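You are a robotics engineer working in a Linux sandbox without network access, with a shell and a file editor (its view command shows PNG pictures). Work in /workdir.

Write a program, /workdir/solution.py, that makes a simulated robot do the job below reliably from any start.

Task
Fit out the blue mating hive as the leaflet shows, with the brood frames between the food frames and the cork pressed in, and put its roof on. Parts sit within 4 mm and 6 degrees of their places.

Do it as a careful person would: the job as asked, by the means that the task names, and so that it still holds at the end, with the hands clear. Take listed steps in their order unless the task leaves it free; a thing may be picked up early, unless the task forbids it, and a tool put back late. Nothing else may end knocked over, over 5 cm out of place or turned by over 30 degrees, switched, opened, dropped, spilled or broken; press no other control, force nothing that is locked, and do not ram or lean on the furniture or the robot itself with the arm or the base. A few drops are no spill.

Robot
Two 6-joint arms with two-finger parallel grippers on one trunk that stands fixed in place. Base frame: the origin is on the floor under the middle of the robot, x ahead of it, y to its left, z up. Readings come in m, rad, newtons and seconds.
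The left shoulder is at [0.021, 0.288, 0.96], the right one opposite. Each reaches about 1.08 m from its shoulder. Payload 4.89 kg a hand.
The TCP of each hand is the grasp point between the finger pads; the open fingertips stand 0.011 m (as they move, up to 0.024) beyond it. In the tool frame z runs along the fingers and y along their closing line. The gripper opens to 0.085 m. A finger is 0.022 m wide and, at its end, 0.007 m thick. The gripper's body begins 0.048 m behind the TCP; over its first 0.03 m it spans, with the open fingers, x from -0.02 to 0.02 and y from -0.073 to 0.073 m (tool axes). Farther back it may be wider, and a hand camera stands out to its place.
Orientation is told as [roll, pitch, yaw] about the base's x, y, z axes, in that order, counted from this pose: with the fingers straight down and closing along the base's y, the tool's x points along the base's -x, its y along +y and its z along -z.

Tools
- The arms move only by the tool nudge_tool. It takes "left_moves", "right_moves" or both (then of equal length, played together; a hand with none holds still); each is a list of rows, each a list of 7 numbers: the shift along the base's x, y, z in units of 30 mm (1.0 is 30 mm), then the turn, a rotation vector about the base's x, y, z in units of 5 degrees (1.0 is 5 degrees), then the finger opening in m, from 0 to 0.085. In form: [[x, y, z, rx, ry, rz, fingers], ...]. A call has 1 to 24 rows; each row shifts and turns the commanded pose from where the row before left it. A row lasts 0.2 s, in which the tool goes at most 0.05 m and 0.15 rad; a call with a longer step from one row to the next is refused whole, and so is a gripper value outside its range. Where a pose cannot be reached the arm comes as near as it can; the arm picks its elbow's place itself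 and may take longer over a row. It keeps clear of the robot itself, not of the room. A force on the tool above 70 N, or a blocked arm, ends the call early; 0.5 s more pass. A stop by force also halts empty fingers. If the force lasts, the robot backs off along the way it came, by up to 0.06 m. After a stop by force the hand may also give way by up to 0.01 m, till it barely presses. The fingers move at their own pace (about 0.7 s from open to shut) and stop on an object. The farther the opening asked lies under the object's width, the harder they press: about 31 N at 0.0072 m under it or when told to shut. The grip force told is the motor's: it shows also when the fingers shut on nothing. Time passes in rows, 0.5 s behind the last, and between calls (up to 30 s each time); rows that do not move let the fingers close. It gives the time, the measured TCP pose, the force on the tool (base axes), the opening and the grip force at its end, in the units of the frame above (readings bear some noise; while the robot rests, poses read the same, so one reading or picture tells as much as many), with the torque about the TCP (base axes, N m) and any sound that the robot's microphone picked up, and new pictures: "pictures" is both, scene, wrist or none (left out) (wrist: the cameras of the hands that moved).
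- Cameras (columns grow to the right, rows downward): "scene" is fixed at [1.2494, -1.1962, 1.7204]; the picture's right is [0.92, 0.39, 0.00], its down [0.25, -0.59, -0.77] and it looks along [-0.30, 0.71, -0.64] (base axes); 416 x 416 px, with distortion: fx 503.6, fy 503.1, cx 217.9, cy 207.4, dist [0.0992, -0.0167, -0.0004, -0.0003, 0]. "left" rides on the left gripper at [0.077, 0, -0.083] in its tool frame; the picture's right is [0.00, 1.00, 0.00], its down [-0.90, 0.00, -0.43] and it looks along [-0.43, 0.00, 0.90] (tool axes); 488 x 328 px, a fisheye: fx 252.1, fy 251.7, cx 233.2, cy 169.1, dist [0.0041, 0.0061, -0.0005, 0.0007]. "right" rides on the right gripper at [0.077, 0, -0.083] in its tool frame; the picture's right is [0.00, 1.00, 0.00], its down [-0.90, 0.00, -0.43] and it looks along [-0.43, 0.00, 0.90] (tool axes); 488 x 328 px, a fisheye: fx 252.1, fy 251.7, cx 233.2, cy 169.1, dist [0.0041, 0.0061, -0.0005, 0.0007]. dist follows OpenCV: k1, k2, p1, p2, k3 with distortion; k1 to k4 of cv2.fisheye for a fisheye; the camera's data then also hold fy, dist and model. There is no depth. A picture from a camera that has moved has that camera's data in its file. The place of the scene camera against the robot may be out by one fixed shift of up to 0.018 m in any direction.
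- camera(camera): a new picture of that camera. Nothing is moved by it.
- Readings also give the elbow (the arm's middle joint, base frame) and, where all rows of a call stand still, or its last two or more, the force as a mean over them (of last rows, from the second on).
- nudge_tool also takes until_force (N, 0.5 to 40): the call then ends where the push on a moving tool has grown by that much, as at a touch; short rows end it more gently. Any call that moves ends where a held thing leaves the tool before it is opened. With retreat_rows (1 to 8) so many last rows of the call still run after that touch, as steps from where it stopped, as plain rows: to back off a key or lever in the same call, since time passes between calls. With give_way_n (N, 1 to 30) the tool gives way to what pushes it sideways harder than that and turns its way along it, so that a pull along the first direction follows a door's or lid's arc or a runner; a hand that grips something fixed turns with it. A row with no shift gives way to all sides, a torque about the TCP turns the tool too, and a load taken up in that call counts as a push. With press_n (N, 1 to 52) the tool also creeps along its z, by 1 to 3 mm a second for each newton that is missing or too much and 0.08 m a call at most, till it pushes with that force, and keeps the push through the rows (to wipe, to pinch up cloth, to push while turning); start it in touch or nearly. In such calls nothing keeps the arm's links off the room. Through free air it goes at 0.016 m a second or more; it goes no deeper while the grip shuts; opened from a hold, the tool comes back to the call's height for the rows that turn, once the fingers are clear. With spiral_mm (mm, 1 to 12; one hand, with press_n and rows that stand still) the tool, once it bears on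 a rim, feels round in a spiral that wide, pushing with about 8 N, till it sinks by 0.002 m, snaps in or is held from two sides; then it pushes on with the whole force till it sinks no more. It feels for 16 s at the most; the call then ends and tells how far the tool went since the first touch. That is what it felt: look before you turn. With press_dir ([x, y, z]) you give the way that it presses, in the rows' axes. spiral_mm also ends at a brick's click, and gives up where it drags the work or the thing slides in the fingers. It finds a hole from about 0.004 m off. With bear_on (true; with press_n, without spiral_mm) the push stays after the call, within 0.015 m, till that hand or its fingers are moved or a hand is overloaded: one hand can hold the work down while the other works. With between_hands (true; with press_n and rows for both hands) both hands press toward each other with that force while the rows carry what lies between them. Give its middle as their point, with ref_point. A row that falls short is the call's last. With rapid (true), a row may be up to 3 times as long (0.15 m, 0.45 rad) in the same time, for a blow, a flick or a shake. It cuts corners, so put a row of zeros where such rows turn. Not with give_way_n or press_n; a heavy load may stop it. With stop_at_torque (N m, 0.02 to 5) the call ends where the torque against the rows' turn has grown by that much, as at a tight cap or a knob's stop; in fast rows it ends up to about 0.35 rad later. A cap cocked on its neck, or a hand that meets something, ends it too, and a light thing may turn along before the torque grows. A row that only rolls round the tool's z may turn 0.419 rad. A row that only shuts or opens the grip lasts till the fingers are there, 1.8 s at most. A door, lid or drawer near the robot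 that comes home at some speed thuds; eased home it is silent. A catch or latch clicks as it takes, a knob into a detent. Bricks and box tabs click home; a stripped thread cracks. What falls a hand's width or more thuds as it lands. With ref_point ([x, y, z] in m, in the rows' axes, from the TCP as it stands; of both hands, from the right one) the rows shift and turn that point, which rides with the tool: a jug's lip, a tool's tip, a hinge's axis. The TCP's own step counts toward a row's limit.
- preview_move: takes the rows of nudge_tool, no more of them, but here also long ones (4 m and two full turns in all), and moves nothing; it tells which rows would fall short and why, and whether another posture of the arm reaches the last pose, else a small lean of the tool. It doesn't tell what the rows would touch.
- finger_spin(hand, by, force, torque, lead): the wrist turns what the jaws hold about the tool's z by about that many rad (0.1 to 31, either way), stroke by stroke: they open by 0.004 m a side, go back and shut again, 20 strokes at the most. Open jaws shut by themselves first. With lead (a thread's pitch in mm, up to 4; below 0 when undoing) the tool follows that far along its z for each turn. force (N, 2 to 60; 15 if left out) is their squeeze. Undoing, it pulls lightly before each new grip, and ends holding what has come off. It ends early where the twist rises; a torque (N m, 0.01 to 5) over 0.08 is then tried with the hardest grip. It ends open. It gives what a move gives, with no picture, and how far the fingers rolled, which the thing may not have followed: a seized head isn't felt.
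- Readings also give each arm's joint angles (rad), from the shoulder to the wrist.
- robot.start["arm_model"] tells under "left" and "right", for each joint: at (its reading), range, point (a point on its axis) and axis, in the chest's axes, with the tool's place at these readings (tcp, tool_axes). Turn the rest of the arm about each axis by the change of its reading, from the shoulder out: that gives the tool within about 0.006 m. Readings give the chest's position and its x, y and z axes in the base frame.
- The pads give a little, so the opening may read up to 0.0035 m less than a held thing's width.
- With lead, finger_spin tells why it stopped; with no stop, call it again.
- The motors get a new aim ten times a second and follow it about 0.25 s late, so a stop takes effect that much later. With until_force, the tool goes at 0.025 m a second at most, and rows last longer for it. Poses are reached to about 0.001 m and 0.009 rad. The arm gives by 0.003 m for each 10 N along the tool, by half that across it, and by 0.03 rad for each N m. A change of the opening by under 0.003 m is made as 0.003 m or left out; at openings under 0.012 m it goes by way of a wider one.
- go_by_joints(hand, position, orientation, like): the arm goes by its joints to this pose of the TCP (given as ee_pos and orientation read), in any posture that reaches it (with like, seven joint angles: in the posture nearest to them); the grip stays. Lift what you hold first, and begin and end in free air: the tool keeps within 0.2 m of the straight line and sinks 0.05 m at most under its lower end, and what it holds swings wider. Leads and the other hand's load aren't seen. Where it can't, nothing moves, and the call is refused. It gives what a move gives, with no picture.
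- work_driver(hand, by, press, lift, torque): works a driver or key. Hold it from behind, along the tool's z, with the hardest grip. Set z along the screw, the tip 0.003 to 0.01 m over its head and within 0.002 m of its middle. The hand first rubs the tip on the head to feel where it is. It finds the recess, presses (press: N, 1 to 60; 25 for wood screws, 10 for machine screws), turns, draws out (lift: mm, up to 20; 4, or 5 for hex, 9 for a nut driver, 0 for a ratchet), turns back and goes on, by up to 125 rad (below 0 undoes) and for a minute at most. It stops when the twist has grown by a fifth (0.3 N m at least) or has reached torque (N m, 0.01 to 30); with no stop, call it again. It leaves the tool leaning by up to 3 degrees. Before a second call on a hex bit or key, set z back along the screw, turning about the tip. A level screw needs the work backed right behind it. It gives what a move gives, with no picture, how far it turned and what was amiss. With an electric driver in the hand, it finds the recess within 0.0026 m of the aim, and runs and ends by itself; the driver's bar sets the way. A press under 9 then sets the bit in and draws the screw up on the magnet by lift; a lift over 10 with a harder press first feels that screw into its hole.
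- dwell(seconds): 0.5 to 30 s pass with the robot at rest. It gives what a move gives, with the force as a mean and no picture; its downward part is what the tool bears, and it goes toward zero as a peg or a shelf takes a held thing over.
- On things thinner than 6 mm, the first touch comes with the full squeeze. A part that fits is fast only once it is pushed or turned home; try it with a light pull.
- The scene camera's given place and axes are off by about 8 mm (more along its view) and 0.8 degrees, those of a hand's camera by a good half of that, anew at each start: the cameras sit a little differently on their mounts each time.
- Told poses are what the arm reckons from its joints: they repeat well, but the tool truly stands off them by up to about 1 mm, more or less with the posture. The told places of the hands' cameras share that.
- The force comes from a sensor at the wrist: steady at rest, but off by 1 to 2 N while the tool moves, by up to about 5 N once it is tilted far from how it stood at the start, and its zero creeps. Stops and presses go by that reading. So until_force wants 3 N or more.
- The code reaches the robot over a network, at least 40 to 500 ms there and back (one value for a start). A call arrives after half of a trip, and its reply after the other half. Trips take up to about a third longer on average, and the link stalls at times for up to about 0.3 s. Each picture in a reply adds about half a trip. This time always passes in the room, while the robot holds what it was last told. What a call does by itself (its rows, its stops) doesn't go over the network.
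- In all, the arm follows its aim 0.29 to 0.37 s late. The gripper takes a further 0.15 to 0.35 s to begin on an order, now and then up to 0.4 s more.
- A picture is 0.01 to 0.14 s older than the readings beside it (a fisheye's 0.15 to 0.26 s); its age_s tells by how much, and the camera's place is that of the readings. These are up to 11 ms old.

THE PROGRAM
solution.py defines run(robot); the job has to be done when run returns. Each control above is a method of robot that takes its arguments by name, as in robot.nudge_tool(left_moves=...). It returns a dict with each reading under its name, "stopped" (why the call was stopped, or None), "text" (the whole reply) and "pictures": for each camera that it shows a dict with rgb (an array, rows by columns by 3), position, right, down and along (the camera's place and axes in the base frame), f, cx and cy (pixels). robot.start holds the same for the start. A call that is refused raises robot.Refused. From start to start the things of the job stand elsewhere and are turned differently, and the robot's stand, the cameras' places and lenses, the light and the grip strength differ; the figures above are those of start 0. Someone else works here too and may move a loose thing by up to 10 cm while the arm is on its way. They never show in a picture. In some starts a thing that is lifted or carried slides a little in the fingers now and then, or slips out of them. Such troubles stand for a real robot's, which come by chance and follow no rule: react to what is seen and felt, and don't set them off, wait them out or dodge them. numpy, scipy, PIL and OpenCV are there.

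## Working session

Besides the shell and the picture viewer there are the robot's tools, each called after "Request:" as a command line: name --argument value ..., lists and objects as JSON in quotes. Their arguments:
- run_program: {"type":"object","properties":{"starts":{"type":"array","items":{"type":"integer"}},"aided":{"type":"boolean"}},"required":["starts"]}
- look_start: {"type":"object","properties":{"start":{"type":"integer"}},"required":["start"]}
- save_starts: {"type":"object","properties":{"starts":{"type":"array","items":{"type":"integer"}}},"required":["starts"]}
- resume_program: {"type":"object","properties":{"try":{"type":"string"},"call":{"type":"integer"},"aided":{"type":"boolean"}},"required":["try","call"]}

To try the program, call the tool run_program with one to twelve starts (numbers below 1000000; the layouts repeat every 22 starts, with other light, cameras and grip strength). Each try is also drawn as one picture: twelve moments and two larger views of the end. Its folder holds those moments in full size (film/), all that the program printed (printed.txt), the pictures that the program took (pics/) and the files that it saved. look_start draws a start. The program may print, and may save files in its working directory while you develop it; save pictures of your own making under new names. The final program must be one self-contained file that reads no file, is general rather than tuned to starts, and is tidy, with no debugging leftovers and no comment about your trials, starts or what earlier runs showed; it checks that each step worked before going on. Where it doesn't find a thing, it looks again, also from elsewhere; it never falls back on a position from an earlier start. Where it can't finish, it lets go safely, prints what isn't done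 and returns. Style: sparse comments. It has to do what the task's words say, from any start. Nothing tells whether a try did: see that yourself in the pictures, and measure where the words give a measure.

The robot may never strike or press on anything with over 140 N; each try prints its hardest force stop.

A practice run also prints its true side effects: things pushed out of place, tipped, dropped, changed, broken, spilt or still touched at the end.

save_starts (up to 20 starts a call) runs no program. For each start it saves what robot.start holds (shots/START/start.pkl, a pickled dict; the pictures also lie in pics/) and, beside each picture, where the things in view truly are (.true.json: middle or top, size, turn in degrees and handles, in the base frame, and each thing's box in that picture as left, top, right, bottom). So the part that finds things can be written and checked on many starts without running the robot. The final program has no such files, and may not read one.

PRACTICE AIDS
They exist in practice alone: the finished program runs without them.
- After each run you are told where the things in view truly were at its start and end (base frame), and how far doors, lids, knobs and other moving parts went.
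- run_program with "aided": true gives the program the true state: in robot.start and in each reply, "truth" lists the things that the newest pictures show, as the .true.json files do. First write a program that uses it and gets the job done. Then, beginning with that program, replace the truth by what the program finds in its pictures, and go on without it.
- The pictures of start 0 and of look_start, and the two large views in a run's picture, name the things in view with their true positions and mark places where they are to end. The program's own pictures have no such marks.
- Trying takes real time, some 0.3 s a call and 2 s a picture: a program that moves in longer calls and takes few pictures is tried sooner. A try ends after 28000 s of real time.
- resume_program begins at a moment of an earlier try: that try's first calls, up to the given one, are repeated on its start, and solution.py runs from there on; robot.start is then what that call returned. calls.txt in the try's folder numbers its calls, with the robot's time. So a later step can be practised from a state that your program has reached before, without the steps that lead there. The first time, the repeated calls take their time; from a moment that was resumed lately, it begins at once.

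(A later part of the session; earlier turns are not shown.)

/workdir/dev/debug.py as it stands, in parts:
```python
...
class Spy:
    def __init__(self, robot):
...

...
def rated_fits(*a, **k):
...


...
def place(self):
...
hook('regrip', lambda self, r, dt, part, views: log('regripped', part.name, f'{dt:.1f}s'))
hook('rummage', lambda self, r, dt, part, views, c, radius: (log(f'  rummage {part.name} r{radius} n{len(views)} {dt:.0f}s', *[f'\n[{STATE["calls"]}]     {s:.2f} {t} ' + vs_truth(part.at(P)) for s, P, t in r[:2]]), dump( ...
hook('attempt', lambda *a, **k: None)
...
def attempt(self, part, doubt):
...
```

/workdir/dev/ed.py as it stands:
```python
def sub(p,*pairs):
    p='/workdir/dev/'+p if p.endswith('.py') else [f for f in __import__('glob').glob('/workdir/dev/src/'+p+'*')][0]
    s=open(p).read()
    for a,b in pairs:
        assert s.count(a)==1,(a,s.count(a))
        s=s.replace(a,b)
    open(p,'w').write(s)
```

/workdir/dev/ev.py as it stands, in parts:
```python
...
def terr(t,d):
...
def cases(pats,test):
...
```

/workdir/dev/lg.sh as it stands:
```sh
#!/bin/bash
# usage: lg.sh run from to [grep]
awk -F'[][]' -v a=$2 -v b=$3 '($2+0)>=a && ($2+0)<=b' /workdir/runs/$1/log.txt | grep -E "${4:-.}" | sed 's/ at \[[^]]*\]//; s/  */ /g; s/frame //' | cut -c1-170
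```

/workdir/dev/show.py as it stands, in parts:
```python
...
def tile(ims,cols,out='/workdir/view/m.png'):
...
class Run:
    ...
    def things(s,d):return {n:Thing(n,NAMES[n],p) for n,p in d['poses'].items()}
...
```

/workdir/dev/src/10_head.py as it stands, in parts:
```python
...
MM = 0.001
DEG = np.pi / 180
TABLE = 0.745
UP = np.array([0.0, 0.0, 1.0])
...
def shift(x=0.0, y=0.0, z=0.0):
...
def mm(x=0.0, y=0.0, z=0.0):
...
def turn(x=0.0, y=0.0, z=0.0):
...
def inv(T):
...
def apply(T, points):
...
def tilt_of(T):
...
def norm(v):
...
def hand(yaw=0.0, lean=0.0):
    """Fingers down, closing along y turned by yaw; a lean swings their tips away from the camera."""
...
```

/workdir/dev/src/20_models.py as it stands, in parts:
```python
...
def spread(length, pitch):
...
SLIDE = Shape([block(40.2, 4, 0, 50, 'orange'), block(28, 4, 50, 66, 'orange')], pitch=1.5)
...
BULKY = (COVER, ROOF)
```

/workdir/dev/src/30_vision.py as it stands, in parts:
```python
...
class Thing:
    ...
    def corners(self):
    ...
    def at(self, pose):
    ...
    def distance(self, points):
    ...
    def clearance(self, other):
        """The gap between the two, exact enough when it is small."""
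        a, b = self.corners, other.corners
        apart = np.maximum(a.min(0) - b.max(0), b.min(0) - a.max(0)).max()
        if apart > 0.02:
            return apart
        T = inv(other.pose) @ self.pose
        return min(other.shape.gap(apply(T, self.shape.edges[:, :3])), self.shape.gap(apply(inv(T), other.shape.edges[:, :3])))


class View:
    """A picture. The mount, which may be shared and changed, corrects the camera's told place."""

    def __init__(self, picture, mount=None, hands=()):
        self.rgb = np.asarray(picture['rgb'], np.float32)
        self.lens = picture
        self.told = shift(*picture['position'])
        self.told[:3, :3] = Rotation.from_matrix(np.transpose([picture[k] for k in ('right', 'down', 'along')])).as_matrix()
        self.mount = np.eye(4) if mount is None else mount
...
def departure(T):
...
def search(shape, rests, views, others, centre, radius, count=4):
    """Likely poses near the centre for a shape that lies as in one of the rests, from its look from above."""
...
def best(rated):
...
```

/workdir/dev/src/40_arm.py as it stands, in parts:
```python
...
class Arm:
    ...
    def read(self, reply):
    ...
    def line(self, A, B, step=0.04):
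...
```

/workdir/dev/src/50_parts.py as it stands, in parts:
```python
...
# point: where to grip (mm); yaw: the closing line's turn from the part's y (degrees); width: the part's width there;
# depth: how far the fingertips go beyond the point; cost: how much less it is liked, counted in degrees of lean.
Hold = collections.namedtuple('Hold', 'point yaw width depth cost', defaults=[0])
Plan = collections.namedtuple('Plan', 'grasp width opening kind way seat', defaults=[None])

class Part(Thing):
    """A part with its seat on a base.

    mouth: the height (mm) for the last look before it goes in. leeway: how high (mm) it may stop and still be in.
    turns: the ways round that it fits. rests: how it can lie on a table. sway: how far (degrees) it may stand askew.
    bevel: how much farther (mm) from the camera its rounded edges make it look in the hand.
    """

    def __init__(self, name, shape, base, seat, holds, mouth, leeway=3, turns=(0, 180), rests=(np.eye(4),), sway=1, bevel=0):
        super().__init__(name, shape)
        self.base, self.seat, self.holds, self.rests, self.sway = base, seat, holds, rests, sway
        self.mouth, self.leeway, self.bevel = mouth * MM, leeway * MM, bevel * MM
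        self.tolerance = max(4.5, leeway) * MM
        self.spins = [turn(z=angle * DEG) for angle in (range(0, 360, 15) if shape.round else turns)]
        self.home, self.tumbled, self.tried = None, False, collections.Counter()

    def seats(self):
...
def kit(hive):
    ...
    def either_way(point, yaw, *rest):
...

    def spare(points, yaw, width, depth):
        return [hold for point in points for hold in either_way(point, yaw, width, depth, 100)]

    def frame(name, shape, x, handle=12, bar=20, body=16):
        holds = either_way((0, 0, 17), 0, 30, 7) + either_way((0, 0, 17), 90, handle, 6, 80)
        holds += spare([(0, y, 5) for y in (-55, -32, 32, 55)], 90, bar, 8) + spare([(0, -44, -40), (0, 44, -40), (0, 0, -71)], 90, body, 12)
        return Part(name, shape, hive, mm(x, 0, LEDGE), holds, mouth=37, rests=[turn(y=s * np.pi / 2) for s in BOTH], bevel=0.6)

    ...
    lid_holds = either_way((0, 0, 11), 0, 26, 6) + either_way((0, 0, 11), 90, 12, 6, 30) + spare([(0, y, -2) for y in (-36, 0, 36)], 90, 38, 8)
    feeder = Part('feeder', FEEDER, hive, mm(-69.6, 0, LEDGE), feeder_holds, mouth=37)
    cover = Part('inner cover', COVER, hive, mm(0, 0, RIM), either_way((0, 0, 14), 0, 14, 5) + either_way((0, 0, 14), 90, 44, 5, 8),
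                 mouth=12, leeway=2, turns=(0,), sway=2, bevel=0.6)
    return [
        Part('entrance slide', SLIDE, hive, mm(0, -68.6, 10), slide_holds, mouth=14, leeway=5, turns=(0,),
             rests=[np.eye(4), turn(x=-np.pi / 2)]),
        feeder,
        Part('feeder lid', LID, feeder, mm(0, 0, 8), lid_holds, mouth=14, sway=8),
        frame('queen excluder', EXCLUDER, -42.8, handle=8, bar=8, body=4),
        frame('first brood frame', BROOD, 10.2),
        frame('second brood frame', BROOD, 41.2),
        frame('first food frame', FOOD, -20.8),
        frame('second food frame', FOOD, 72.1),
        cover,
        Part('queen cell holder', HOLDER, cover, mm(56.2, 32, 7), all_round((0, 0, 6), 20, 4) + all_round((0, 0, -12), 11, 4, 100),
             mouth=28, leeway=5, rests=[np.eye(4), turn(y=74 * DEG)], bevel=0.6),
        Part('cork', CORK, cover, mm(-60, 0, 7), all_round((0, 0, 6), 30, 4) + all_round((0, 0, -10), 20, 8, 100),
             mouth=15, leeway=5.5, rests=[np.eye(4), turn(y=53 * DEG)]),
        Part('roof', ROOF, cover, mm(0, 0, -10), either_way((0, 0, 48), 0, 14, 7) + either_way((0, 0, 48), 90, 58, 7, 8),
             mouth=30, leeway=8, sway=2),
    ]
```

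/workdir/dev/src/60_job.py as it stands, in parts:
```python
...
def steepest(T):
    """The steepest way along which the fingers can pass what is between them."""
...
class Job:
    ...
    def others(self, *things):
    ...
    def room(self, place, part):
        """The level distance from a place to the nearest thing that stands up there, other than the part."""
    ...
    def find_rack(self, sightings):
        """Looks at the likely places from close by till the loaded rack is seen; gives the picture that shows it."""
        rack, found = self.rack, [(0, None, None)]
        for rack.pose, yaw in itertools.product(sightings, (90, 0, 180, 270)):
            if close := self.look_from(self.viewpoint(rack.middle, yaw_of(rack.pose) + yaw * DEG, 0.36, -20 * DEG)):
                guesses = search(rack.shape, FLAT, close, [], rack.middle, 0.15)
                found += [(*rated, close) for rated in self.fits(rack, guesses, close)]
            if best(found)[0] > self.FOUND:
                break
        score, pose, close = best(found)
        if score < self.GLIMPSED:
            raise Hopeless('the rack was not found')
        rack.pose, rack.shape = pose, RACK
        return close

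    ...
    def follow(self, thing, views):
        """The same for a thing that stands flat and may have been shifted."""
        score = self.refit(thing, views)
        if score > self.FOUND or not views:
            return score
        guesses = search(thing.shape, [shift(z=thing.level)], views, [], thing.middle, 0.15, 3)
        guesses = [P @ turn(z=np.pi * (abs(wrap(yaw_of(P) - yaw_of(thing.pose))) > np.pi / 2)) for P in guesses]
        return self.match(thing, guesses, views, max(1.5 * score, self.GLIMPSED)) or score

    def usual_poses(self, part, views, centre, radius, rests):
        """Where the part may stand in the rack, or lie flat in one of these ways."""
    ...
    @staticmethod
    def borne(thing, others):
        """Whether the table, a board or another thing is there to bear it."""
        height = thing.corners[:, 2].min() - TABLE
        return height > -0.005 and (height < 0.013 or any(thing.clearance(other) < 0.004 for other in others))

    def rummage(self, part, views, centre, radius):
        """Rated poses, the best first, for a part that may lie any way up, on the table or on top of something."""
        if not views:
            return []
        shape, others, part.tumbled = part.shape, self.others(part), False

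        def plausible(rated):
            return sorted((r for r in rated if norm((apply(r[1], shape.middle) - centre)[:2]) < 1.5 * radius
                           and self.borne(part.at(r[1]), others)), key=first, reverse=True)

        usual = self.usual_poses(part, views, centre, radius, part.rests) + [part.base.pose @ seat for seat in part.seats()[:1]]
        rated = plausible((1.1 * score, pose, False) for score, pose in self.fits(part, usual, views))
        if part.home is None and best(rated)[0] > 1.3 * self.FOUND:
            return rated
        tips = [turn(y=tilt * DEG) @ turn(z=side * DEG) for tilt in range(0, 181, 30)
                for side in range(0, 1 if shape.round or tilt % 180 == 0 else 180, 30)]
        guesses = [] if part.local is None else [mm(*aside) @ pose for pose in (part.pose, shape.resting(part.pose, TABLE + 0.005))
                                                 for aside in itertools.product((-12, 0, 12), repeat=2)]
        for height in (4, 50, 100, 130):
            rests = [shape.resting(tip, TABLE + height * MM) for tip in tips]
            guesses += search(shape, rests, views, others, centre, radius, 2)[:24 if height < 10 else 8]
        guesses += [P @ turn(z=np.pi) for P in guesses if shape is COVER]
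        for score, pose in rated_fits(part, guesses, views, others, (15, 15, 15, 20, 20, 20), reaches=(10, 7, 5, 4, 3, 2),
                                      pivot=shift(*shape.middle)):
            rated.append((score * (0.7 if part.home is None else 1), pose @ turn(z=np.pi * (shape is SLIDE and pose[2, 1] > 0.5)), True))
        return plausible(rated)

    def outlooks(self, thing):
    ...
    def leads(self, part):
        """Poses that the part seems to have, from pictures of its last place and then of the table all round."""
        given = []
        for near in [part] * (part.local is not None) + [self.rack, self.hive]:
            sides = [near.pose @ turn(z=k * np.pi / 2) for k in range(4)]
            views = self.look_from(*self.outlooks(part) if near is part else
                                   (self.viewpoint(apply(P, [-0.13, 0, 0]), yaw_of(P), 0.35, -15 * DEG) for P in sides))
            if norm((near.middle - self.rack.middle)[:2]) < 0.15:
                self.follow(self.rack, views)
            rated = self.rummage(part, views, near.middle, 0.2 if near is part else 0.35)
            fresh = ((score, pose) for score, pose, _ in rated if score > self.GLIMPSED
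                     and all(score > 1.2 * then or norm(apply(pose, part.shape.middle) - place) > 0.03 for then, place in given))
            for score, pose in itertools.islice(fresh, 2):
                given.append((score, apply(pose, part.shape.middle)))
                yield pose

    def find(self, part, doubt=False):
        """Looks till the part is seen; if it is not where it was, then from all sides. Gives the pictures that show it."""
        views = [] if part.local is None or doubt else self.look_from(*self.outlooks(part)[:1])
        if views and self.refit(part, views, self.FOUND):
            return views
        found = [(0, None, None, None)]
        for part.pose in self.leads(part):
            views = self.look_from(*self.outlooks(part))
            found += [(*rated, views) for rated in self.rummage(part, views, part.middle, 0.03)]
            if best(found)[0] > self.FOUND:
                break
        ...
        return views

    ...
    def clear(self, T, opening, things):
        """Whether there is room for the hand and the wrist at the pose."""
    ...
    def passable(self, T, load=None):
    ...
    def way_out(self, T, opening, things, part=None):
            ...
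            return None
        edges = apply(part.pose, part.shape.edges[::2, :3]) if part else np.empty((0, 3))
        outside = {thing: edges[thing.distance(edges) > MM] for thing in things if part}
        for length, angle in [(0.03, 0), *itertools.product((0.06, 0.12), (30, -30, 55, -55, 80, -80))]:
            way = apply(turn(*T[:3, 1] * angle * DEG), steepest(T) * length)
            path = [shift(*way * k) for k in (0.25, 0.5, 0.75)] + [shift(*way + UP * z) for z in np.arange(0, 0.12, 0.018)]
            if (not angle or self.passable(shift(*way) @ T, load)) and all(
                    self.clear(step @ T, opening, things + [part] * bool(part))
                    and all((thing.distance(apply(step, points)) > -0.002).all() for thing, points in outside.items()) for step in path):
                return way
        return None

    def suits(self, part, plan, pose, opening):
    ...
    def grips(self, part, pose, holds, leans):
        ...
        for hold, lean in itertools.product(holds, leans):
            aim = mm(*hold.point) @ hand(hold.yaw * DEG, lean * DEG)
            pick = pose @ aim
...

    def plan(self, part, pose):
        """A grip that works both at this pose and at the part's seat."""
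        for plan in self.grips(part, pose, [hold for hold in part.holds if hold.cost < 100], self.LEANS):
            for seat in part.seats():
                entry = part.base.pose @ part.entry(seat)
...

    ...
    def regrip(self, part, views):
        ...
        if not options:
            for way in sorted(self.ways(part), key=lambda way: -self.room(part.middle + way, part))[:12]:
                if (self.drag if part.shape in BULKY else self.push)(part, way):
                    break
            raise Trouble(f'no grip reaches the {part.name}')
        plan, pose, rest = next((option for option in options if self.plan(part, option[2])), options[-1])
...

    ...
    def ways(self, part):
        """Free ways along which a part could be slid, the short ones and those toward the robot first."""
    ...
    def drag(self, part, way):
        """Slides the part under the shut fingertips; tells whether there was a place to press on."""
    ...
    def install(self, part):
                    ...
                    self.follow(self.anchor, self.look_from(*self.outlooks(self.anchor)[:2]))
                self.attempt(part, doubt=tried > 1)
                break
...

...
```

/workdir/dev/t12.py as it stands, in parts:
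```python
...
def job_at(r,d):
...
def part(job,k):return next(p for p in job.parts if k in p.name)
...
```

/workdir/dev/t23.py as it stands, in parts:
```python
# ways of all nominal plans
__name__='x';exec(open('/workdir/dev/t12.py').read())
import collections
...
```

```bash
cd /workdir; python3 - <<'EOF'
import sys
sys.path.insert(0,'/workdir/dev')
from ed import sub
sub('30',
("""        return min(other.shape.gap(apply(T, self.shape.edges[:, :3])), self.shape.gap(apply(inv(T), other.shape.edges[:, :3])))
""","""        return min(other.shape.gap(apply(T, self.shape.edges[:, :3])), self.shape.gap(apply(inv(T), other.shape.edges[:, :3])))

    def runs_into(self, other, shifts):
        \"\"\"Whether it cuts into the other at any of these shifts. Where the two touch already does not count.\"\"\"
        for a, b, sign in ((self, other, 1), (other, self, -1)):
            points = apply(inv(b.pose) @ a.pose, a.shape.edges[::2, :3])
            points = points[b.shape.distance(points) > MM]
            if b.shape.gap((points + (sign * shifts @ b.pose[:3, :3])[:, None]).reshape(-1, 3)) < -1.5 * MM:
                return True
        return False
"""))
sub('60',
("""        edges = apply(part.pose, part.shape.edges[::2, :3]) if part else np.empty((0, 3))
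        outside = {thing: edges[thing.distance(edges) > MM] for thing in things if part}
        for length, angle in [(0.03, 0), *itertools.product((0.06, 0.12), (30, -30, 55, -55, 80, -80))]:
            way = apply(turn(*T[:3, 1] * angle * DEG), steepest(T) * length)
            path = [shift(*way * k) for k in (0.25, 0.5, 0.75)] + [shift(*way + UP * z) for z in np.arange(0, 0.12, 0.018)]
            if (not angle or self.passable(shift(*way) @ T, load)) and all(
                    self.clear(step @ T, opening, things + [part] * bool(part))
                    and all((thing.distance(apply(step, points)) > -0.002).all() for thing, points in outside.items()) for step in path):
                return way
        return None
""","""        for length, angle in [(0.03, 0), *itertools.product((0.06, 0.12), (30, -30, 55, -55, 80, -80))]:
            way = apply(turn(*T[:3, 1] * angle * DEG), steepest(T) * length)
            path = np.r_[spread(length, 0.008) * way, way + spread(0.12, 0.008) * UP * 0.12]
            if ((not angle or self.passable(shift(*way) @ T, load))
                    and all(self.clear(shift(*step) @ T, opening, things + [part] * bool(part)) for step in path[::2])
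                    and not any(part.runs_into(thing, path) for thing in things if part)):
                return way
        return None
"""),
("""    def borne(thing, others):
        \"\"\"Whether the table, a board or another thing is there to bear it.\"\"\"
        height = thing.corners[:, 2].min() - TABLE
        return height > -0.005 and (height < 0.013 or any(thing.clearance(other) < 0.004 for other in others))
""","""    def borne(thing, others):
        \"\"\"Whether the table, a board or another thing is there to bear it, with nothing in its way.\"\"\"
        height, gap = thing.corners[:, 2].min() - TABLE, min(map(thing.clearance, others))
        return min(height, gap) > -0.005 and (height < 0.013 or gap < 0.004)
"""),
("""    def find(self, part, doubt=False):
        \"\"\"Looks till the part is seen; if it is not where it was, then from all sides. Gives the pictures that show it.\"\"\"
""","""    def find(self, part, doubt=0):
        \"\"\"Looks till the part is seen, the more keenly the greater the doubt; gives the pictures that show it.\"\"\"
"""),
("""            if best(found)[0] > self.FOUND:
                break
        score, pose, tumbled, views = best(found)
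""","""            if best(found)[0] > self.FOUND + 0.025 * min(doubt, 5):
                break
        score, pose, tumbled, views = best(found)
"""),
("self.attempt(part, doubt=tried > 1)","self.attempt(part, doubt=max(0, tried - 1))"),
("aim = mm(*hold.point) @ hand(hold.yaw * DEG, lean * DEG)","aim = mm(*hold.point) @ turn(y=hold.tip * DEG) @ hand(hold.yaw * DEG, lean * DEG)"),
("guesses = search(thing.shape, [shift(z=thing.level)], views, [], thing.middle, 0.15, 3)","guesses = search(thing.shape, [shift(z=thing.level)], views, [], thing.middle, 0.2, 3)"),
)
sub('50',
("""# depth: how far the fingertips go beyond the point; cost: how much less it is liked, counted in degrees of lean.
Hold = collections.namedtuple('Hold', 'point yaw width depth cost', defaults=[0])
""","""# depth: how far the fingertips go beyond the point; cost: how much less it is liked, counted in degrees of lean;
# tip: a further turn about the part's y.
Hold = collections.namedtuple('Hold', 'point yaw width depth cost tip', defaults=[0, 0])
"""),
("""    def spare(points, yaw, width, depth):
        return [hold for point in points for hold in either_way(point, yaw, width, depth, 100)]
""","""    def spare(points, yaw, width, depth, tip=0):
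        return [hold for point in points for hold in either_way(point, yaw, width, depth, 100, tip)]
"""),
("""        holds += spare([(0, y, 5) for y in (-55, -32, 32, 55)], 90, bar, 8) + spare([(0, -44, -40), (0, 44, -40), (0, 0, -71)], 90, body, 12)
""","""        holds += spare([(0, y, 5) for y in (-55, -32, 32, 55)], 90, bar, 8) + spare([(0, -59, 4), (0, 59, 4)], 90, 8, 6, tip=90)
        holds += spare([(0, -44, -40), (0, 44, -40), (0, 0, -71)], 90, body, 12)
"""),
("""    mouth: the height (mm) for the last look before it goes in. leeway: how high (mm) it may stop and still be in.
""","""    mouth: the height (mm) for the last look before it goes in. leeway: how high (mm) it may stop and still be in.
    tolerance: how far (mm) its worst corner may be seen from its place.
"""),
("""    def __init__(self, name, shape, base, seat, holds, mouth, leeway=3, turns=(0, 180), rests=(np.eye(4),), sway=1, bevel=0):
""","""    def __init__(self, name, shape, base, seat, holds, mouth, leeway=3, tolerance=4.5, turns=(0, 180),
                 rests=(np.eye(4),), sway=1, bevel=0):
"""),
("""        self.mouth, self.leeway, self.bevel = mouth * MM, leeway * MM, bevel * MM
        self.tolerance = max(4.5, leeway) * MM
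""","""        self.mouth, self.leeway, self.tolerance, self.bevel = mouth * MM, leeway * MM, tolerance * MM, bevel * MM
"""),
("mouth=14, sway=8)","mouth=14, leeway=1.8, tolerance=3, sway=8)"),
("mouth=15, leeway=5.5,","mouth=15, leeway=5.5, tolerance=5.5,"),
("mouth=30, leeway=8,","mouth=30, leeway=8, tolerance=8,"),
)
EOF
cat dev/t18.py; cat dev/t23.py
```

```text
# offline: what would be done at each 'found' dump of tumbled parts
__name__='x'
exec(open('/workdir/dev/t12.py').read())
L=[(n,r,d) for n,r,d in cases(sys.argv[1].split(','),lambda d:d['tag'].startswith('found'))]
seen=set()
for n,r,d in L[int(sys.argv[2])::2] if sys.argv[2].isdigit() else [l for l in L if sys.argv[2] in l[2]['tag']]:
    job=job_at(r,d);p=next(p for p in job.parts if p.name==d['tag'][6:]);e,x=terr(p,d)
    if norm(e)>.015 or tilt_of(p.pose)<.2 or (n,p.name,round(x['tilt']/20)) in seen:continue
    seen.add((n,p.name,round(x['tilt']/20)))
    p.home=next((q['poses'][p.name] for q in r.dumps if p.name in q['poses']),None);p.tumbled=True
    out=[];t=time.time()
    job.travel=lambda *a,**k:None;job.arm.send=lambda *a,**k:None;job.reach_in=lambda T,w,skim:out.append('push tilt %.0f out %s'%(tilt_of(T@DOWN)/DEG,w*1000))
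    job.take=lambda part,plan,v:out.append('take %s y%d lean %d %s'%(plan.kind[0].point,plan.kind[0].yaw,plan.kind[1]*20,np.round(plan.way*1000).astype(int)))
    job.set_down=lambda P:out.append('down tilt %.0f z %.0f moved %.0f'%(tilt_of(P)/DEG,(P[2,3]-TABLE)*1000,norm((P-p.pose)[:2,3])*1000))
    P0=p.pose;a=job.awkwardness(p,p.pose)
    if job.pull_in(p):out.append('drag %.0f -> %.1f'%(norm((p.pose-P0)[:3,3])*1000,job.awkwardness(p,p.pose)))
    elif pl:=job.plan(p,p.pose):out.append('direct %.0f %s'%(tilt_of(pl.grasp@DOWN)/DEG,np.round(pl.way*1000).astype(int)))
    else:
        try:job.regrip(p,[])
        except Trouble as e:out.append('NONE')
    print(n,d['call'],p.name,'tilt',x['tilt'],'z %.0f'%((x['centre'][2]-TABLE)*1000),'awk %.1f'%a,*out,'%.0fs'%(time.time()-t),flush=True)
# ways of all nominal plans
__name__='x';exec(open('/workdir/dev/t12.py').read())
import collections
C=collections.Counter();T=0
for dr in sorted(sum((glob.glob('/workdir/runs/'+p) for p in sys.argv[1].split(',')),[])):
    r=Run(dr.split('/')[-1]);done=set()
    for d in r.dumps:
        if d['tag'].startswith('hold') and d['held'] not in done:
            done.add(d['held']);e=[q for q in r.dumps if q['tag']=='match '+d['held'] and q['call']<d['call']][-1]
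            job=job_at(r,e);p=next(p for p in job.parts if p.name==d['held']);t=time.time();pl=job.plan(p,p.pose);T+=time.time()-t
            k='none' if pl is None else 'up' if norm(pl.way)<.031 else 'slant';C[k]+=1
            if k!='up':print(dr[14:],e['call'],p.name,k,'tilt %.0f'%(tilt_of(p.pose)/DEG),pl and pl.way*1000)
print(C,T)
```

```bash
cd /workdir; sed -i 's/job.set_down=lambda P:/job.set_down=lambda P,rest:/' dev/t18.py; cat > dev/t26.py <<'EOF'
__name__='x';exec(open('/workdir/dev/t12.py').read())
seen=set();good=[]
for n,r,d in cases(['02[2-9]*','03*'],lambda d:d['tag'].startswith('found')):
    job=job_at(r,d);p=next(p for p in job.parts if p.name==d['tag'][6:])
    try:e,x=terr(p,d)
    except KeyError:continue
    inner=apply(p.pose,p.shape.skin[:,:3]-1.5*MM*p.shape.skin[:,3:6]);O=job.others(p)
    f=np.any([o.distance(inner)<0 for o in O],0).mean();g=min(map(p.clearance,O))
    if norm(e)>.008 or f>.05:print(n,d['call'],p.name,'err %.0f overlap %.2f gap %.1f'%(norm(e)*1000,f,g*1000),min(O,key=p.clearance).name)
    else:good.append((f,g*1000))
print(len(good),np.percentile(good,[0,3,50,97,100],axis=0).T*[[100],[1]])
EOF
python3 dev/t26.py; (python3 dev/t23.py '031*' &  python3 dev/t23.py '027*'; wait)
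```

```text
022_start18 378 cork err 8 overlap 0.38 gap -4.0 rack
022_start18 444 roof err 23 overlap 0.00 gap -0.4 hive
022_start2 198 second brood frame err 411 overlap 0.11 gap -5.0 second food frame
022_start2 367 cork err 2037 overlap 0.49 gap -4.8 hive
022_start2 424 cork err 2031 overlap 0.43 gap -4.7 hive
022_start2 479 cork err 1955 overlap 0.30 gap -6.3 inner cover
022_start2 529 cork err 1944 overlap 0.39 gap -6.0 inner cover
022_start2 579 cork err 1948 overlap 0.30 gap -6.1 inner cover
022_start2 630 cork err 1952 overlap 0.39 gap -6.3 inner cover
022_start2 678 cork err 1954 overlap 0.43 gap -5.8 inner cover
022_start2 724 cork err 1932 overlap 0.38 gap -3.8 hive
022_start2 778 cork err 1937 overlap 0.37 gap -4.9 hive
022_start6 92 queen excluder err 285 overlap 0.00 gap 39.7 hive
022_start6 378 inner cover err 871 overlap 0.00 gap 0.2 rack
022_start8 79 entrance slide err 161 overlap 0.00 gap 63.1 hive
022_start8 426 cork err 5 overlap 0.06 gap -3.2 inner cover
022_start8 447 cork err 44 overlap 0.65 gap -4.9 hive
022_start8 507 roof err 922 overlap 0.01 gap -6.6 rack
022_start9 15 entrance slide err 2 overlap 0.15 gap -2.0 rack
022_start9 195 queen excluder err 274 overlap 0.00 gap 102.3 hive
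023_start35 238 roof err 477 overlap 0.01 gap -1.3 leaflet
023_start38 34 entrance slide err 2 overlap 0.15 gap -1.6 rack
023_start8 15 entrance slide err 2 overlap 0.15 gap -1.8 rack
024_start52 74 entrance slide err 228 overlap 0.00 gap 37.1 inner cover
Counter({'up': 144}) 27.511605739593506
Still running in the background as job /tmp/bash_jobs.1000/63f9808598b8 (pid 11987).Traceback (most recent call last):
  File "/workdir/dev/t26.py", line 3, in <module>
    for n,r,d in cases(['02[2-9]*','03*'],lambda d:d['tag'].startswith('found')):
                 ~~~~~^^^^^^^^^^^^^^^^^^^^^^^^^^^^^^^^^^^^^^^^^^^^^^^^^^^^^^^^^^
  File "<string>", line 12, in cases
  File "<string>", line 54, in __init__
EOFError: Ran out of input
```

```bash
cd /workdir; cat /tmp/bash_jobs.1000/63f9808598b8/stdout | tail -5; ps aux --sort=-%cpu | head -4; find runs -name dumps.pkl -size -1k; free -m | head -2
```

```text
023_start35 238 roof err 477 overlap 0.01 gap -1.3 leaflet
023_start38 34 entrance slide err 2 overlap 0.15 gap -1.6 rack
023_start8 15 entrance slide err 2 overlap 0.15 gap -1.8 rack
024_start52 74 entrance slide err 228 overlap 0.00 gap 37.1 inner cover
Counter({'up': 144}) 27.511605739593506
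USER       PID %CPU %MEM    VSZ   RSS TTY      STAT START   TIME COMMAND
root      8452  0.6  0.0      0     0 ?        I    Dec27   2:50 [kdamond.0]
runs/025_start63/dumps.pkl
runs/025_start56/dumps.pkl
runs/025_start52/dumps.pkl
runs/025_start65/dumps.pkl
runs/025_start59/dumps.pkl
runs/025_start55/dumps.pkl
runs/025_start61/dumps.pkl
runs/025_start62/dumps.pkl
runs/025_start58/dumps.pkl
runs/025_start54/dumps.pkl
runs/025_start64/dumps.pkl
runs/025_start45/dumps.pkl
               total        used        free      shared  buff/cache   available
Mem:            3984         430        3524          13         280        3554
```

```bash
cd /workdir; kill -INT 11997; sleep 1; cat /tmp/bash_jobs.1000/63f9808598b8/stderr | tail -22;  cat /tmp/bash_jobs.1000/63f9808598b8/stdout | tail -3
```

```text
    and all(self.clear(shift(*steepest(T) * d) @ T, opening, self.others(part)) for d in (0, 0.015, 0.04, 0.07)))
        ~~~^^^^^^^^^^^^^^^^^^^^^^^^^^^^^^^^^^^^^^^^^^^^^^^^^^^^^^^^^^^^^^^^^^^^^^^^^^^^^^^^^^^^^^^^^^^^^^^^^^^^^
  File "/workdir/dev/src/60_job.py", line 331, in <genexpr>
    and all(self.clear(shift(*steepest(T) * d) @ T, opening, self.others(part)) for d in (0, 0.015, 0.04, 0.07)))
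            ~~~~~~~~~~^^^^^^^^^^^^^^^^^^^^^^^^^^^^^^^^^^^^^^^^^^^^^^^^^^^^^^^^^
  File "/workdir/dev/src/60_job.py", line 308, in clear
    return all(body.clearance(thing) > 0.8 * MM and thing.distance(wrist).min() > 0.065 for thing in things)
  File "/workdir/dev/src/60_job.py", line 308, in <genexpr>
    return all(body.clearance(thing) > 0.8 * MM and thing.distance(wrist).min() > 0.065 for thing in things)
               ~~~~~~~~~~~~~~^^^^^^^
  File "/workdir/dev/src/30_vision.py", line 67, in clearance
    return min(other.shape.gap(apply(T, self.shape.edges[:, :3])), self.shape.gap(apply(inv(T), other.shape.edges[:, :3])))
               ~~~~~~~~~~~~~~~^^^^^^^^^^^^^^^^^^^^^^^^^^^^^^^^^^^
  File "/workdir/dev/src/20_models.py", line 72, in gap
    return self.distance(points[near]).min(initial=0.02)
           ~~~~~~~~~~~~~^^^^^^^^^^^^^^
  File "/workdir/dev/src/20_models.py", line 67, in distance
    return (np.tensordot(points, self.planes[..., :3], (-1, -1)) - self.planes[..., 3]).max(-1).min(-1)
           ~~~~~~~~~~~~~~~~~~~~~~~~~~~~~~~~~~~~~~~~~~~~~~~~~~~~~~~~~~~~~~~~~~~~~~~~~~~~~~~~^^^^
    return umr_maximum(a, axis, None, out, keepdims, initial, where)
KeyboardInterrupt
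024_start52 74 entrance slide err 228 overlap 0.00 gap 37.1 inner cover
Counter({'up': 144}) 27.511605739593506
027_start136 83 first brood frame none tilt 1 None
```

```bash
cd /workdir; dev/lg.sh 027_start136 82 110 'brood' | cut -c1-170 | head -12; cat > dev/t27.py <<'EOF'
__name__='x';exec(open('/workdir/dev/t12.py').read())
r=Run('027_start136');e=r.get(83,'match first brood');job=job_at(r,e);p=part(job,'first brood')
print([(o.name,round(p.clearance(o)*1000,1)) for o in job.others(p) if p.clearance(o)<.01])
path=spread(.15,.008)*UP*.15
print([o.name for o in job.others(p) if p.runs_into(o,path)], departure(inv(job.rack.pose)@p.pose)*[1000,1000,1000,57,57,57])
EOF
timeout 60 python3 dev/t27.py
```

```text
[82] match first brood True score 0.52 yaw -39.3 tilt 1.2 | err [-0.7 0.5 -1.5] dyaw 0.7 truetilt 0
[82] plan first brood w 30 grasp yaw 0 lean 0 tip [ 0. 0. 10.] seat yaw 0 0.0s
[82] plan first brood w 30 grasp yaw 0 lean 0 tip [ 0. 0. 10.] seat yaw 0 0.0s
[83] match first brood True score 0.55 yaw -39.7 tilt 1.0 | err [-0.4 0.9 -2.2] dyaw 0.3 truetilt 0
[83] match first brood True score 0.53 yaw -39.8 tilt 1.3 | err [-0.4 0.8 -2.2] dyaw 0.2 truetilt 0
[88] fetched first brood True gap 30.0
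[99] match first brood True score 0.45 yaw 17.0 tilt 1.0 | err [0. 1.6 0.6] dyaw 0.0 truetilt 0
[99] SEATED first brood 1.3 [-0.2 0.4 0.2]
[100] match second brood True score 0.44 yaw -39.3 tilt 0.7 | err [-1.2 3.1 -0.7] dyaw 0.7 truetilt 0
[100] plan second brood w 30 grasp yaw 0 lean 0 tip [ 0. 0. 10.] seat yaw 0 0.0s
[100] plan second brood w 30 grasp yaw 0 lean 0 tip [ 0. 0. 10.] seat yaw 0 0.0s
[101] match second brood True score 0.55 yaw -39.5 tilt 0.2 | err [-0.7 1.9 -0.5] dyaw 0.5 truetilt 0
[('rack', np.float64(-5.7))]
['rack'] [ 15.6  55.1  90.9  -0.7  -0.9  -0.4]
```

```bash
cd /workdir; python3 - <<'EOF'
import sys
sys.path.insert(0,'/workdir/dev')
from ed import sub
sub('30',
("""        for a, b, sign in ((self, other, 1), (other, self, -1)):
""","""        for a, b, sign, touching in ((self, other, 1, MM), (other, self, -1, 5 * MM)):
"""),
("points[b.shape.distance(points) > MM]","points[b.shape.distance(points) > touching]"))
sub('60',
("""        for plan in self.grips(part, pose, [hold for hold in part.holds if hold.cost < 100], self.LEANS):
""","""        grips = self.grips(part, pose, [hold for hold in part.holds if hold.cost < 100], self.LEANS)
        for plan in itertools.islice(grips, 300):
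"""))
EOF
rm -rf runs/025_*; cat > dev/t23.py <<'EOF'
# ways of all nominal plans
__name__='x';exec(open('/workdir/dev/t12.py').read())
import collections
C=collections.Counter();T=0
_g=Job.grips;N=[0]
def grips(self,*a):
    for p in _g(self,*a):N[0]+=1;yield p
Job.grips=grips
for dr in sorted(sum((glob.glob('/workdir/runs/'+p) for p in sys.argv[1].split(',')),[])):
    r=Run(dr.split('/')[-1]);done=set()
    for d in r.dumps:
        if d['tag'].startswith('hold') and d['held'] not in done:
            done.add(d['held']);e=[q for q in r.dumps if q['tag']=='match '+d['held'] and q['call']<d['call']][-1]
            job=job_at(r,e);p=next(p for p in job.parts if p.name==d['held']);t=time.time();N[0]=0;pl=job.plan(p,p.pose);t=time.time()-t;T+=t
            k='none' if pl is None else 'up' if norm(pl.way)<.031 else 'slant';C[k]+=1
            if k!='up' or N[0]>15 or t>2:print(dr[14:],e['call'],p.name,k,N[0],'%.0fs'%t,'tilt %.0f'%(tilt_of(p.pose)/DEG),pl and pl.way*1000,flush=True)
print(C,T)
EOF
(timeout 280 python3 dev/t23.py '031*,036*' &  timeout 280 python3 dev/t23.py '027*'; wait)
```

```text
031_start168 191 queen cell holder up 25 3s tilt 74 [ -0.0  -0.0  30.0]
027_start139 8 entrance slide up 20 1s tilt 0 [ -0.0   0.0  30.0]
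027_start142 94 second brood frame up 31 1s tilt 1 [  0.1   0.1  30.0]
Counter({'up': 135}) 26.45043706893921
Counter({'up': 160}) 33.25399589538574
```

```bash
cd /workdir; sed -i "s/'02\[2-9\]\*'/'02[7-9]*'/" dev/t26.py; (timeout 500 python3 dev/t18.py '037*,036*,027*,029*' 0 > /tmp/a.txt 2>&1 &  timeout 500 python3 dev/t18.py '037*,036*,027*,029*' 1 > /tmp/b.txt 2>&1; wait); sort /tmp/a.txt /tmp/b.txt | cut -c1-200; timeout 70 python3 dev/t26.py
```

```text
027_start137 199 queen cell holder tilt 73 z 16 awk 2.0 take (0, 0, 6) y15 lean 20 [-50  -5  33] down tilt 0 z 29 moved 88 15s
027_start142 190 first food frame tilt 89 z 18 awk 2.0 push tilt 0 out [  0.0   0.0  30.0] NONE 4s
029_start146 44 entrance slide tilt 90 z 10 awk 2.0 NONE 4s
029_start148 121 first brood frame tilt 159 z 52 awk 2.0 take (0, 44, -40) y90 lean -160 [ 0  0 30] down tilt 120 z 29 moved 113 26s
029_start148 209 first brood frame tilt 89 z 10 awk 0.2 direct 50 [ 1  0 30] 0s
029_start150 719 roof tilt 173 z 30 awk 2.0 NONE 1s
029_start150 797 roof tilt 164 z 30 awk 2.0 NONE 1s
029_start151 272 first food frame tilt 89 z 138 awk 0.2 direct 45 [ 0  0 30] 0s
029_start152 189 queen excluder tilt 89 z 11 awk 0.0 direct 35 [ 0  0 30] 1s
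036_start188 335 second food frame tilt 100 z 104 awk 2.0 take (0, -59, 4) y90 lean 160 [ 5  1 30] down tilt 90 z 10 moved 485 11s
037_start192 178 first food frame tilt 89 z 10 awk 2.0 take (0, -59, 4) y90 lean 160 [ 0  0 30] down tilt 90 z 10 moved 112 17s
037_start192 202 first food frame tilt 89 z 10 awk 0.4 direct 60 [ 0  0 30] 0s
037_start192 266 second food frame tilt 89 z 10 awk 2.0 take (0, 0, 17) y180 lean -80 [ 0  0 30] down tilt 90 z 10 moved 79 10s
037_start192 291 second food frame tilt 89 z 10 awk 0.1 direct 40 [ 0  0 30] 0s
037_start193 164 first food frame tilt 90 z 131 awk 0.1 direct 40 [ 0  0 30] 0s
037_start193 253 second food frame tilt 88 z 15 awk 2.0 NONE 3s
037_start193 264 second food frame tilt 88 z 15 awk 2.0 NONE 3s
037_start196 101 queen excluder tilt 88 z 8 awk 0.0 direct 35 [ 1 -2 30] 2s
037_start196 189 second brood frame tilt 85 z 14 awk 2.0 take (0, -59, 4) y90 lean 160 [ 2 -1 30] down tilt 90 z 10 moved 223 13s
037_start196 212 second brood frame tilt 89 z 10 awk 2.0 take (0, 59, 4) y90 lean 160 [ 0  0 30] down tilt 90 z 10 moved 192 3s
037_start197 160 second food frame tilt 89 z 18 awk 2.0 push tilt 0 out [  0.0   0.0  30.0] NONE 12s
037_start197 180 second food frame tilt 89 z 18 awk 2.0 push tilt 0 out [  0.0   0.0  30.0] NONE 9s
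037_start199 204 first brood frame tilt 86 z 57 awk 2.0 take (0, 59, 4) y90 lean -40 [-1  2 30] down tilt 90 z 10 moved 375 15s
037_start199 227 first brood frame tilt 89 z 10 awk 0.2 direct 45 [ 0  0 30] 0s
027_start138 248 cork err 2 overlap 0.22 gap -1.8 rack
029_start148 182 first brood frame err 57 overlap 0.00 gap 17.5 leaflet
029_start148 263 first brood frame err 44 overlap 0.00 gap 20.0 leaflet
029_start150 69 entrance slide err 637 overlap 0.00 gap 30.2 rack
029_start150 94 entrance slide err 579 overlap 0.00 gap 123.9 rack
029_start150 136 entrance slide err 355 overlap 0.00 gap 20.0 rack
029_start150 193 entrance slide err 477 overlap 0.00 gap 1.4 rack
029_start150 220 entrance slide err 575 overlap 0.00 gap 110.8 rack
029_start150 264 entrance slide err 507 overlap 0.00 gap 70.8 rack
029_start150 309 entrance slide err 642 overlap 0.00 gap 45.2 rack
029_start150 348 entrance slide err 761 overlap 0.00 gap 114.8 rack
029_start150 401 entrance slide err 640 overlap 0.00 gap 62.4 rack
029_start152 401 cork err 554 overlap 0.00 gap 1.6 hive
029_start152 456 cork err 833 overlap 0.67 gap -8.0 roof
029_start152 493 cork err 803 overlap 0.56 gap -7.6 roof
029_start152 531 cork err 833 overlap 0.71 gap -8.0 roof
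029_start152 574 cork err 833 overlap 0.72 gap -8.6 roof
029_start152 620 cork err 823 overlap 0.73 gap -8.9 roof
029_start152 663 cork err 832 overlap 0.74 gap -9.0 roof
029_start152 707 cork err 828 overlap 0.72 gap -8.4 roof
029_start152 753 cork err 805 overlap 0.62 gap -7.7 roof
029_start152 872 cork err 186 overlap 0.00 gap 2.1 hive
031_start177 217 queen cell holder err 2 overlap 0.06 gap -1.8 rack
036_start188 199 second food frame err 12 overlap 0.02 gap -6.2 rack
037_start194 192 second food frame err 19 overlap 0.44 gap -6.7 first brood frame
037_start194 206 second food frame err 21 overlap 0.44 gap -6.7 first food frame
037_start194 236 second food frame err 18 overlap 0.49 gap -6.5 first food frame
037_start194 250 second food frame err 18 overlap 0.46 gap -6.6 first food frame
037_start194 266 second food frame err 19 overlap 0.44 gap -6.7 first food frame
037_start194 280 second food frame err 20 overlap 0.45 gap -6.7 first food frame
037_start199 112 queen excluder err 265 overlap 0.01 gap -1.2 leaflet
037_start199 122 queen excluder err 252 overlap 0.39 gap -2.0 leaflet
037_start199 137 queen excluder err 262 overlap 0.30 gap -1.3 leaflet
037_start199 150 queen excluder err 260 overlap 0.15 gap -1.3 leaflet
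037_start199 164 queen excluder err 267 overlap 0.15 gap -1.2 leaflet
037_start199 178 queen excluder err 275 overlap 0.12 gap -1.1 leaflet
131 [[  0.0   0.0   0.0   3.9   4.5]
 [ -6.3  -6.1  -0.6  20.0  58.8]]
```

```bash
cd /workdir; python3 - <<'EOF'
import sys
sys.path.insert(0,'/workdir/dev')
from ed import sub
sub('60',
("""    def borne(thing, others):
        \"\"\"Whether the table, a board or another thing is there to bear it, with nothing in its way.\"\"\"
        height, gap = thing.corners[:, 2].min() - TABLE, min(map(thing.clearance, others))
        return min(height, gap) > -0.005 and (height < 0.013 or gap < 0.004)
""","""    def likelihood(thing, others):
        \"\"\"Zero unless the table, a board or another thing bears it; else the share of it that is outside other things.\"\"\"
        height = thing.corners[:, 2].min() - TABLE
        if height < -0.005 or height > 0.013 and all(thing.clearance(other) > 0.004 for other in others):
            return 0
        inner = apply(thing.pose, thing.shape.skin[:, :3] - 1.5 * MM * thing.shape.skin[:, 3:6])
        return np.all([other.distance(inner) > 0 for other in others], 0).mean()
"""),
("""        def plausible(rated):
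            return sorted((r for r in rated if norm((apply(r[1], shape.middle) - centre)[:2]) < 1.5 * radius
                           and self.borne(part.at(r[1]), others)), key=first, reverse=True)

        usual = self.usual_poses(part, views, centre, radius, part.rests) + [part.base.pose @ seat for seat in part.seats()[:1]]
        rated = plausible((1.1 * score, pose, False) for score, pose in self.fits(part, usual, views))
        if part.home is None and best(rated)[0] > 1.3 * self.FOUND:
            return rated
""","""        def weighed(fits, weight, tumbled):
            return [(score * weight * self.likelihood(part.at(pose), others), pose, tumbled) for score, pose in fits
                    if norm((apply(pose, shape.middle) - centre)[:2]) < 1.5 * radius]

        usual = self.usual_poses(part, views, centre, radius, part.rests) + [part.base.pose @ part.seat]
        rated = weighed(self.fits(part, usual, views), 1.1, False)
        if part.home is None and best(rated)[0] > 1.3 * self.FOUND:
            return rated
"""),
("""        for score, pose in rated_fits(part, guesses, views, others, (15, 15, 15, 20, 20, 20), reaches=(10, 7, 5, 4, 3, 2),
                                      pivot=shift(*shape.middle)):
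            rated.append((score * (0.7 if part.home is None else 1), pose @ turn(z=np.pi * (shape is SLIDE and pose[2, 1] > 0.5)), True))
        return plausible(rated)
""","""        fits = rated_fits(part, guesses, views, others, (15, 15, 15, 20, 20, 20), reaches=(10, 7, 5, 4, 3, 2),
                          pivot=shift(*shape.middle))
        fits = [(score, pose @ turn(z=np.pi * (shape is SLIDE and pose[2, 1] > 0.5))) for score, pose in fits]
        return rated + weighed(fits, 0.7 if part.home is None else 1, True)
"""),
("""        \"\"\"Rated poses, the best first, for a part that may lie any way up, on the table or on top of something.\"\"\"
""","""        \"\"\"Rated poses for a part that may lie any way up, on the table or on top of something.\"\"\"
"""),
("""            rated = self.rummage(part, views, near.middle, 0.2 if near is part else 0.35)
""","""            rated = sorted(self.rummage(part, views, near.middle, 0.2 if near is part else 0.35), key=first, reverse=True)
"""),
("""            for way in sorted(self.ways(part), key=lambda way: -self.room(part.middle + way, part))[:12]:
                if (self.drag if part.shape in BULKY else self.push)(part, way):
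                    break
""","""            ways = sorted(self.ways(part), key=lambda way: -self.room(part.middle + way, part))[:12]
            for shove, way in itertools.product([self.drag] if part.shape in BULKY else [self.push, self.drag], ways):
                if shove(part, way):
                    break
"""))
EOF
sed -i 's/for s, P, t in r\[:2\]\]/for s, P, t in sorted(r, key=first, reverse=True)[:2]]/' dev/debug.py
cat > dev/t28.py <<'EOF'
# top view of a dump with hand
__name__='x';exec(open('/workdir/dev/t12.py').read())
ims=[]
for a in sys.argv[1:]:
    n,c,k=a.split(':');r=Run(n);d=r.get(int(c),'found');job=job_at(r,d);p=part(job,k)
    im=np.full((480,480,3),255,np.uint8);o=p.middle
    for t in job.others():
        P=apply(t.pose,t.shape.edges[:,:3])
        for x,y,z in P:
            u,v=int(240-(y-o[1])*1200),int(240-(x-o[0])*1200)
            cv2.circle(im,(u,v),1,(0,0,255) if t is p else (200,0,0) if z>TABLE+.05 else (0,160,0),-1)
    W=list(job.ways(p));print(a,len(W),np.round(np.array(W)[:,:2]*1000).tolist()[:12] if W else '')
    for w in W:cv2.line(im,(240,240),(int(240-w[1]*1200),int(240-w[0]*1200)),(0,0,0),1)
    job.travel=lambda *a,**k:None;job.arm.send=lambda *a,**k:None
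    P0=p.pose
    for w in W[:12]:
        p.pose=P0
        if job.drag(p,w):print('drag ok',w*1000);break
    ims.append(im)
tile(ims,3)
EOF
timeout 300 python3 dev/t28.py 037_start193:253:second\ food 029_start146:44:slide 037_start197:160:second\ food 027_start142:190:first\ food 037_start197:180:second\ food 027_start137:199:holder
```

```text
037_start193:253:second food 0 
029_start146:44:slide 0 
037_start197:160:second food 16 [[-39.0, 8.0], [-34.0, 21.0], [-25.0, 32.0], [-12.0, 38.0], [1.0, 40.0], [15.0, 37.0], [-59.0, 12.0], [-51.0, 32.0], [-37.0, 47.0], [-19.0, 57.0], [2.0, 60.0], [22.0, 56.0]]
drag ok [-39.1   8.3   0.0]
027_start142:190:first food 22 [[-34.0, -21.0], [-39.0, -8.0], [-25.0, -32.0], [-40.0, 5.0], [-12.0, -38.0], [-35.0, 19.0], [2.0, -40.0], [-27.0, 30.0], [-15.0, 37.0], [-2.0, 40.0], [35.0, -19.0], [12.0, 38.0]]
drag ok [-33.9 -21.3   0.0]
037_start197:180:second food 18 [[-35.0, -20.0], [-39.0, -7.0], [-39.0, 7.0], [-35.0, 20.0], [-26.0, 31.0], [-14.0, 38.0], [-0.0, 40.0], [14.0, 38.0], [26.0, 31.0], [35.0, 20.0], [-52.0, -30.0], [-59.0, -10.0]]
drag ok [-34.6 -20.0   0.0]
027_start137:199:holder 53 [[-37.0, -16.0], [-40.0, -3.0], [-29.0, -28.0], [-38.0, 11.0], [-18.0, -36.0], [-32.0, 24.0], [-22.0, 33.0], [-9.0, 39.0], [4.0, 40.0], [18.0, 36.0], [38.0, -11.0], [29.0, 28.0]]
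```

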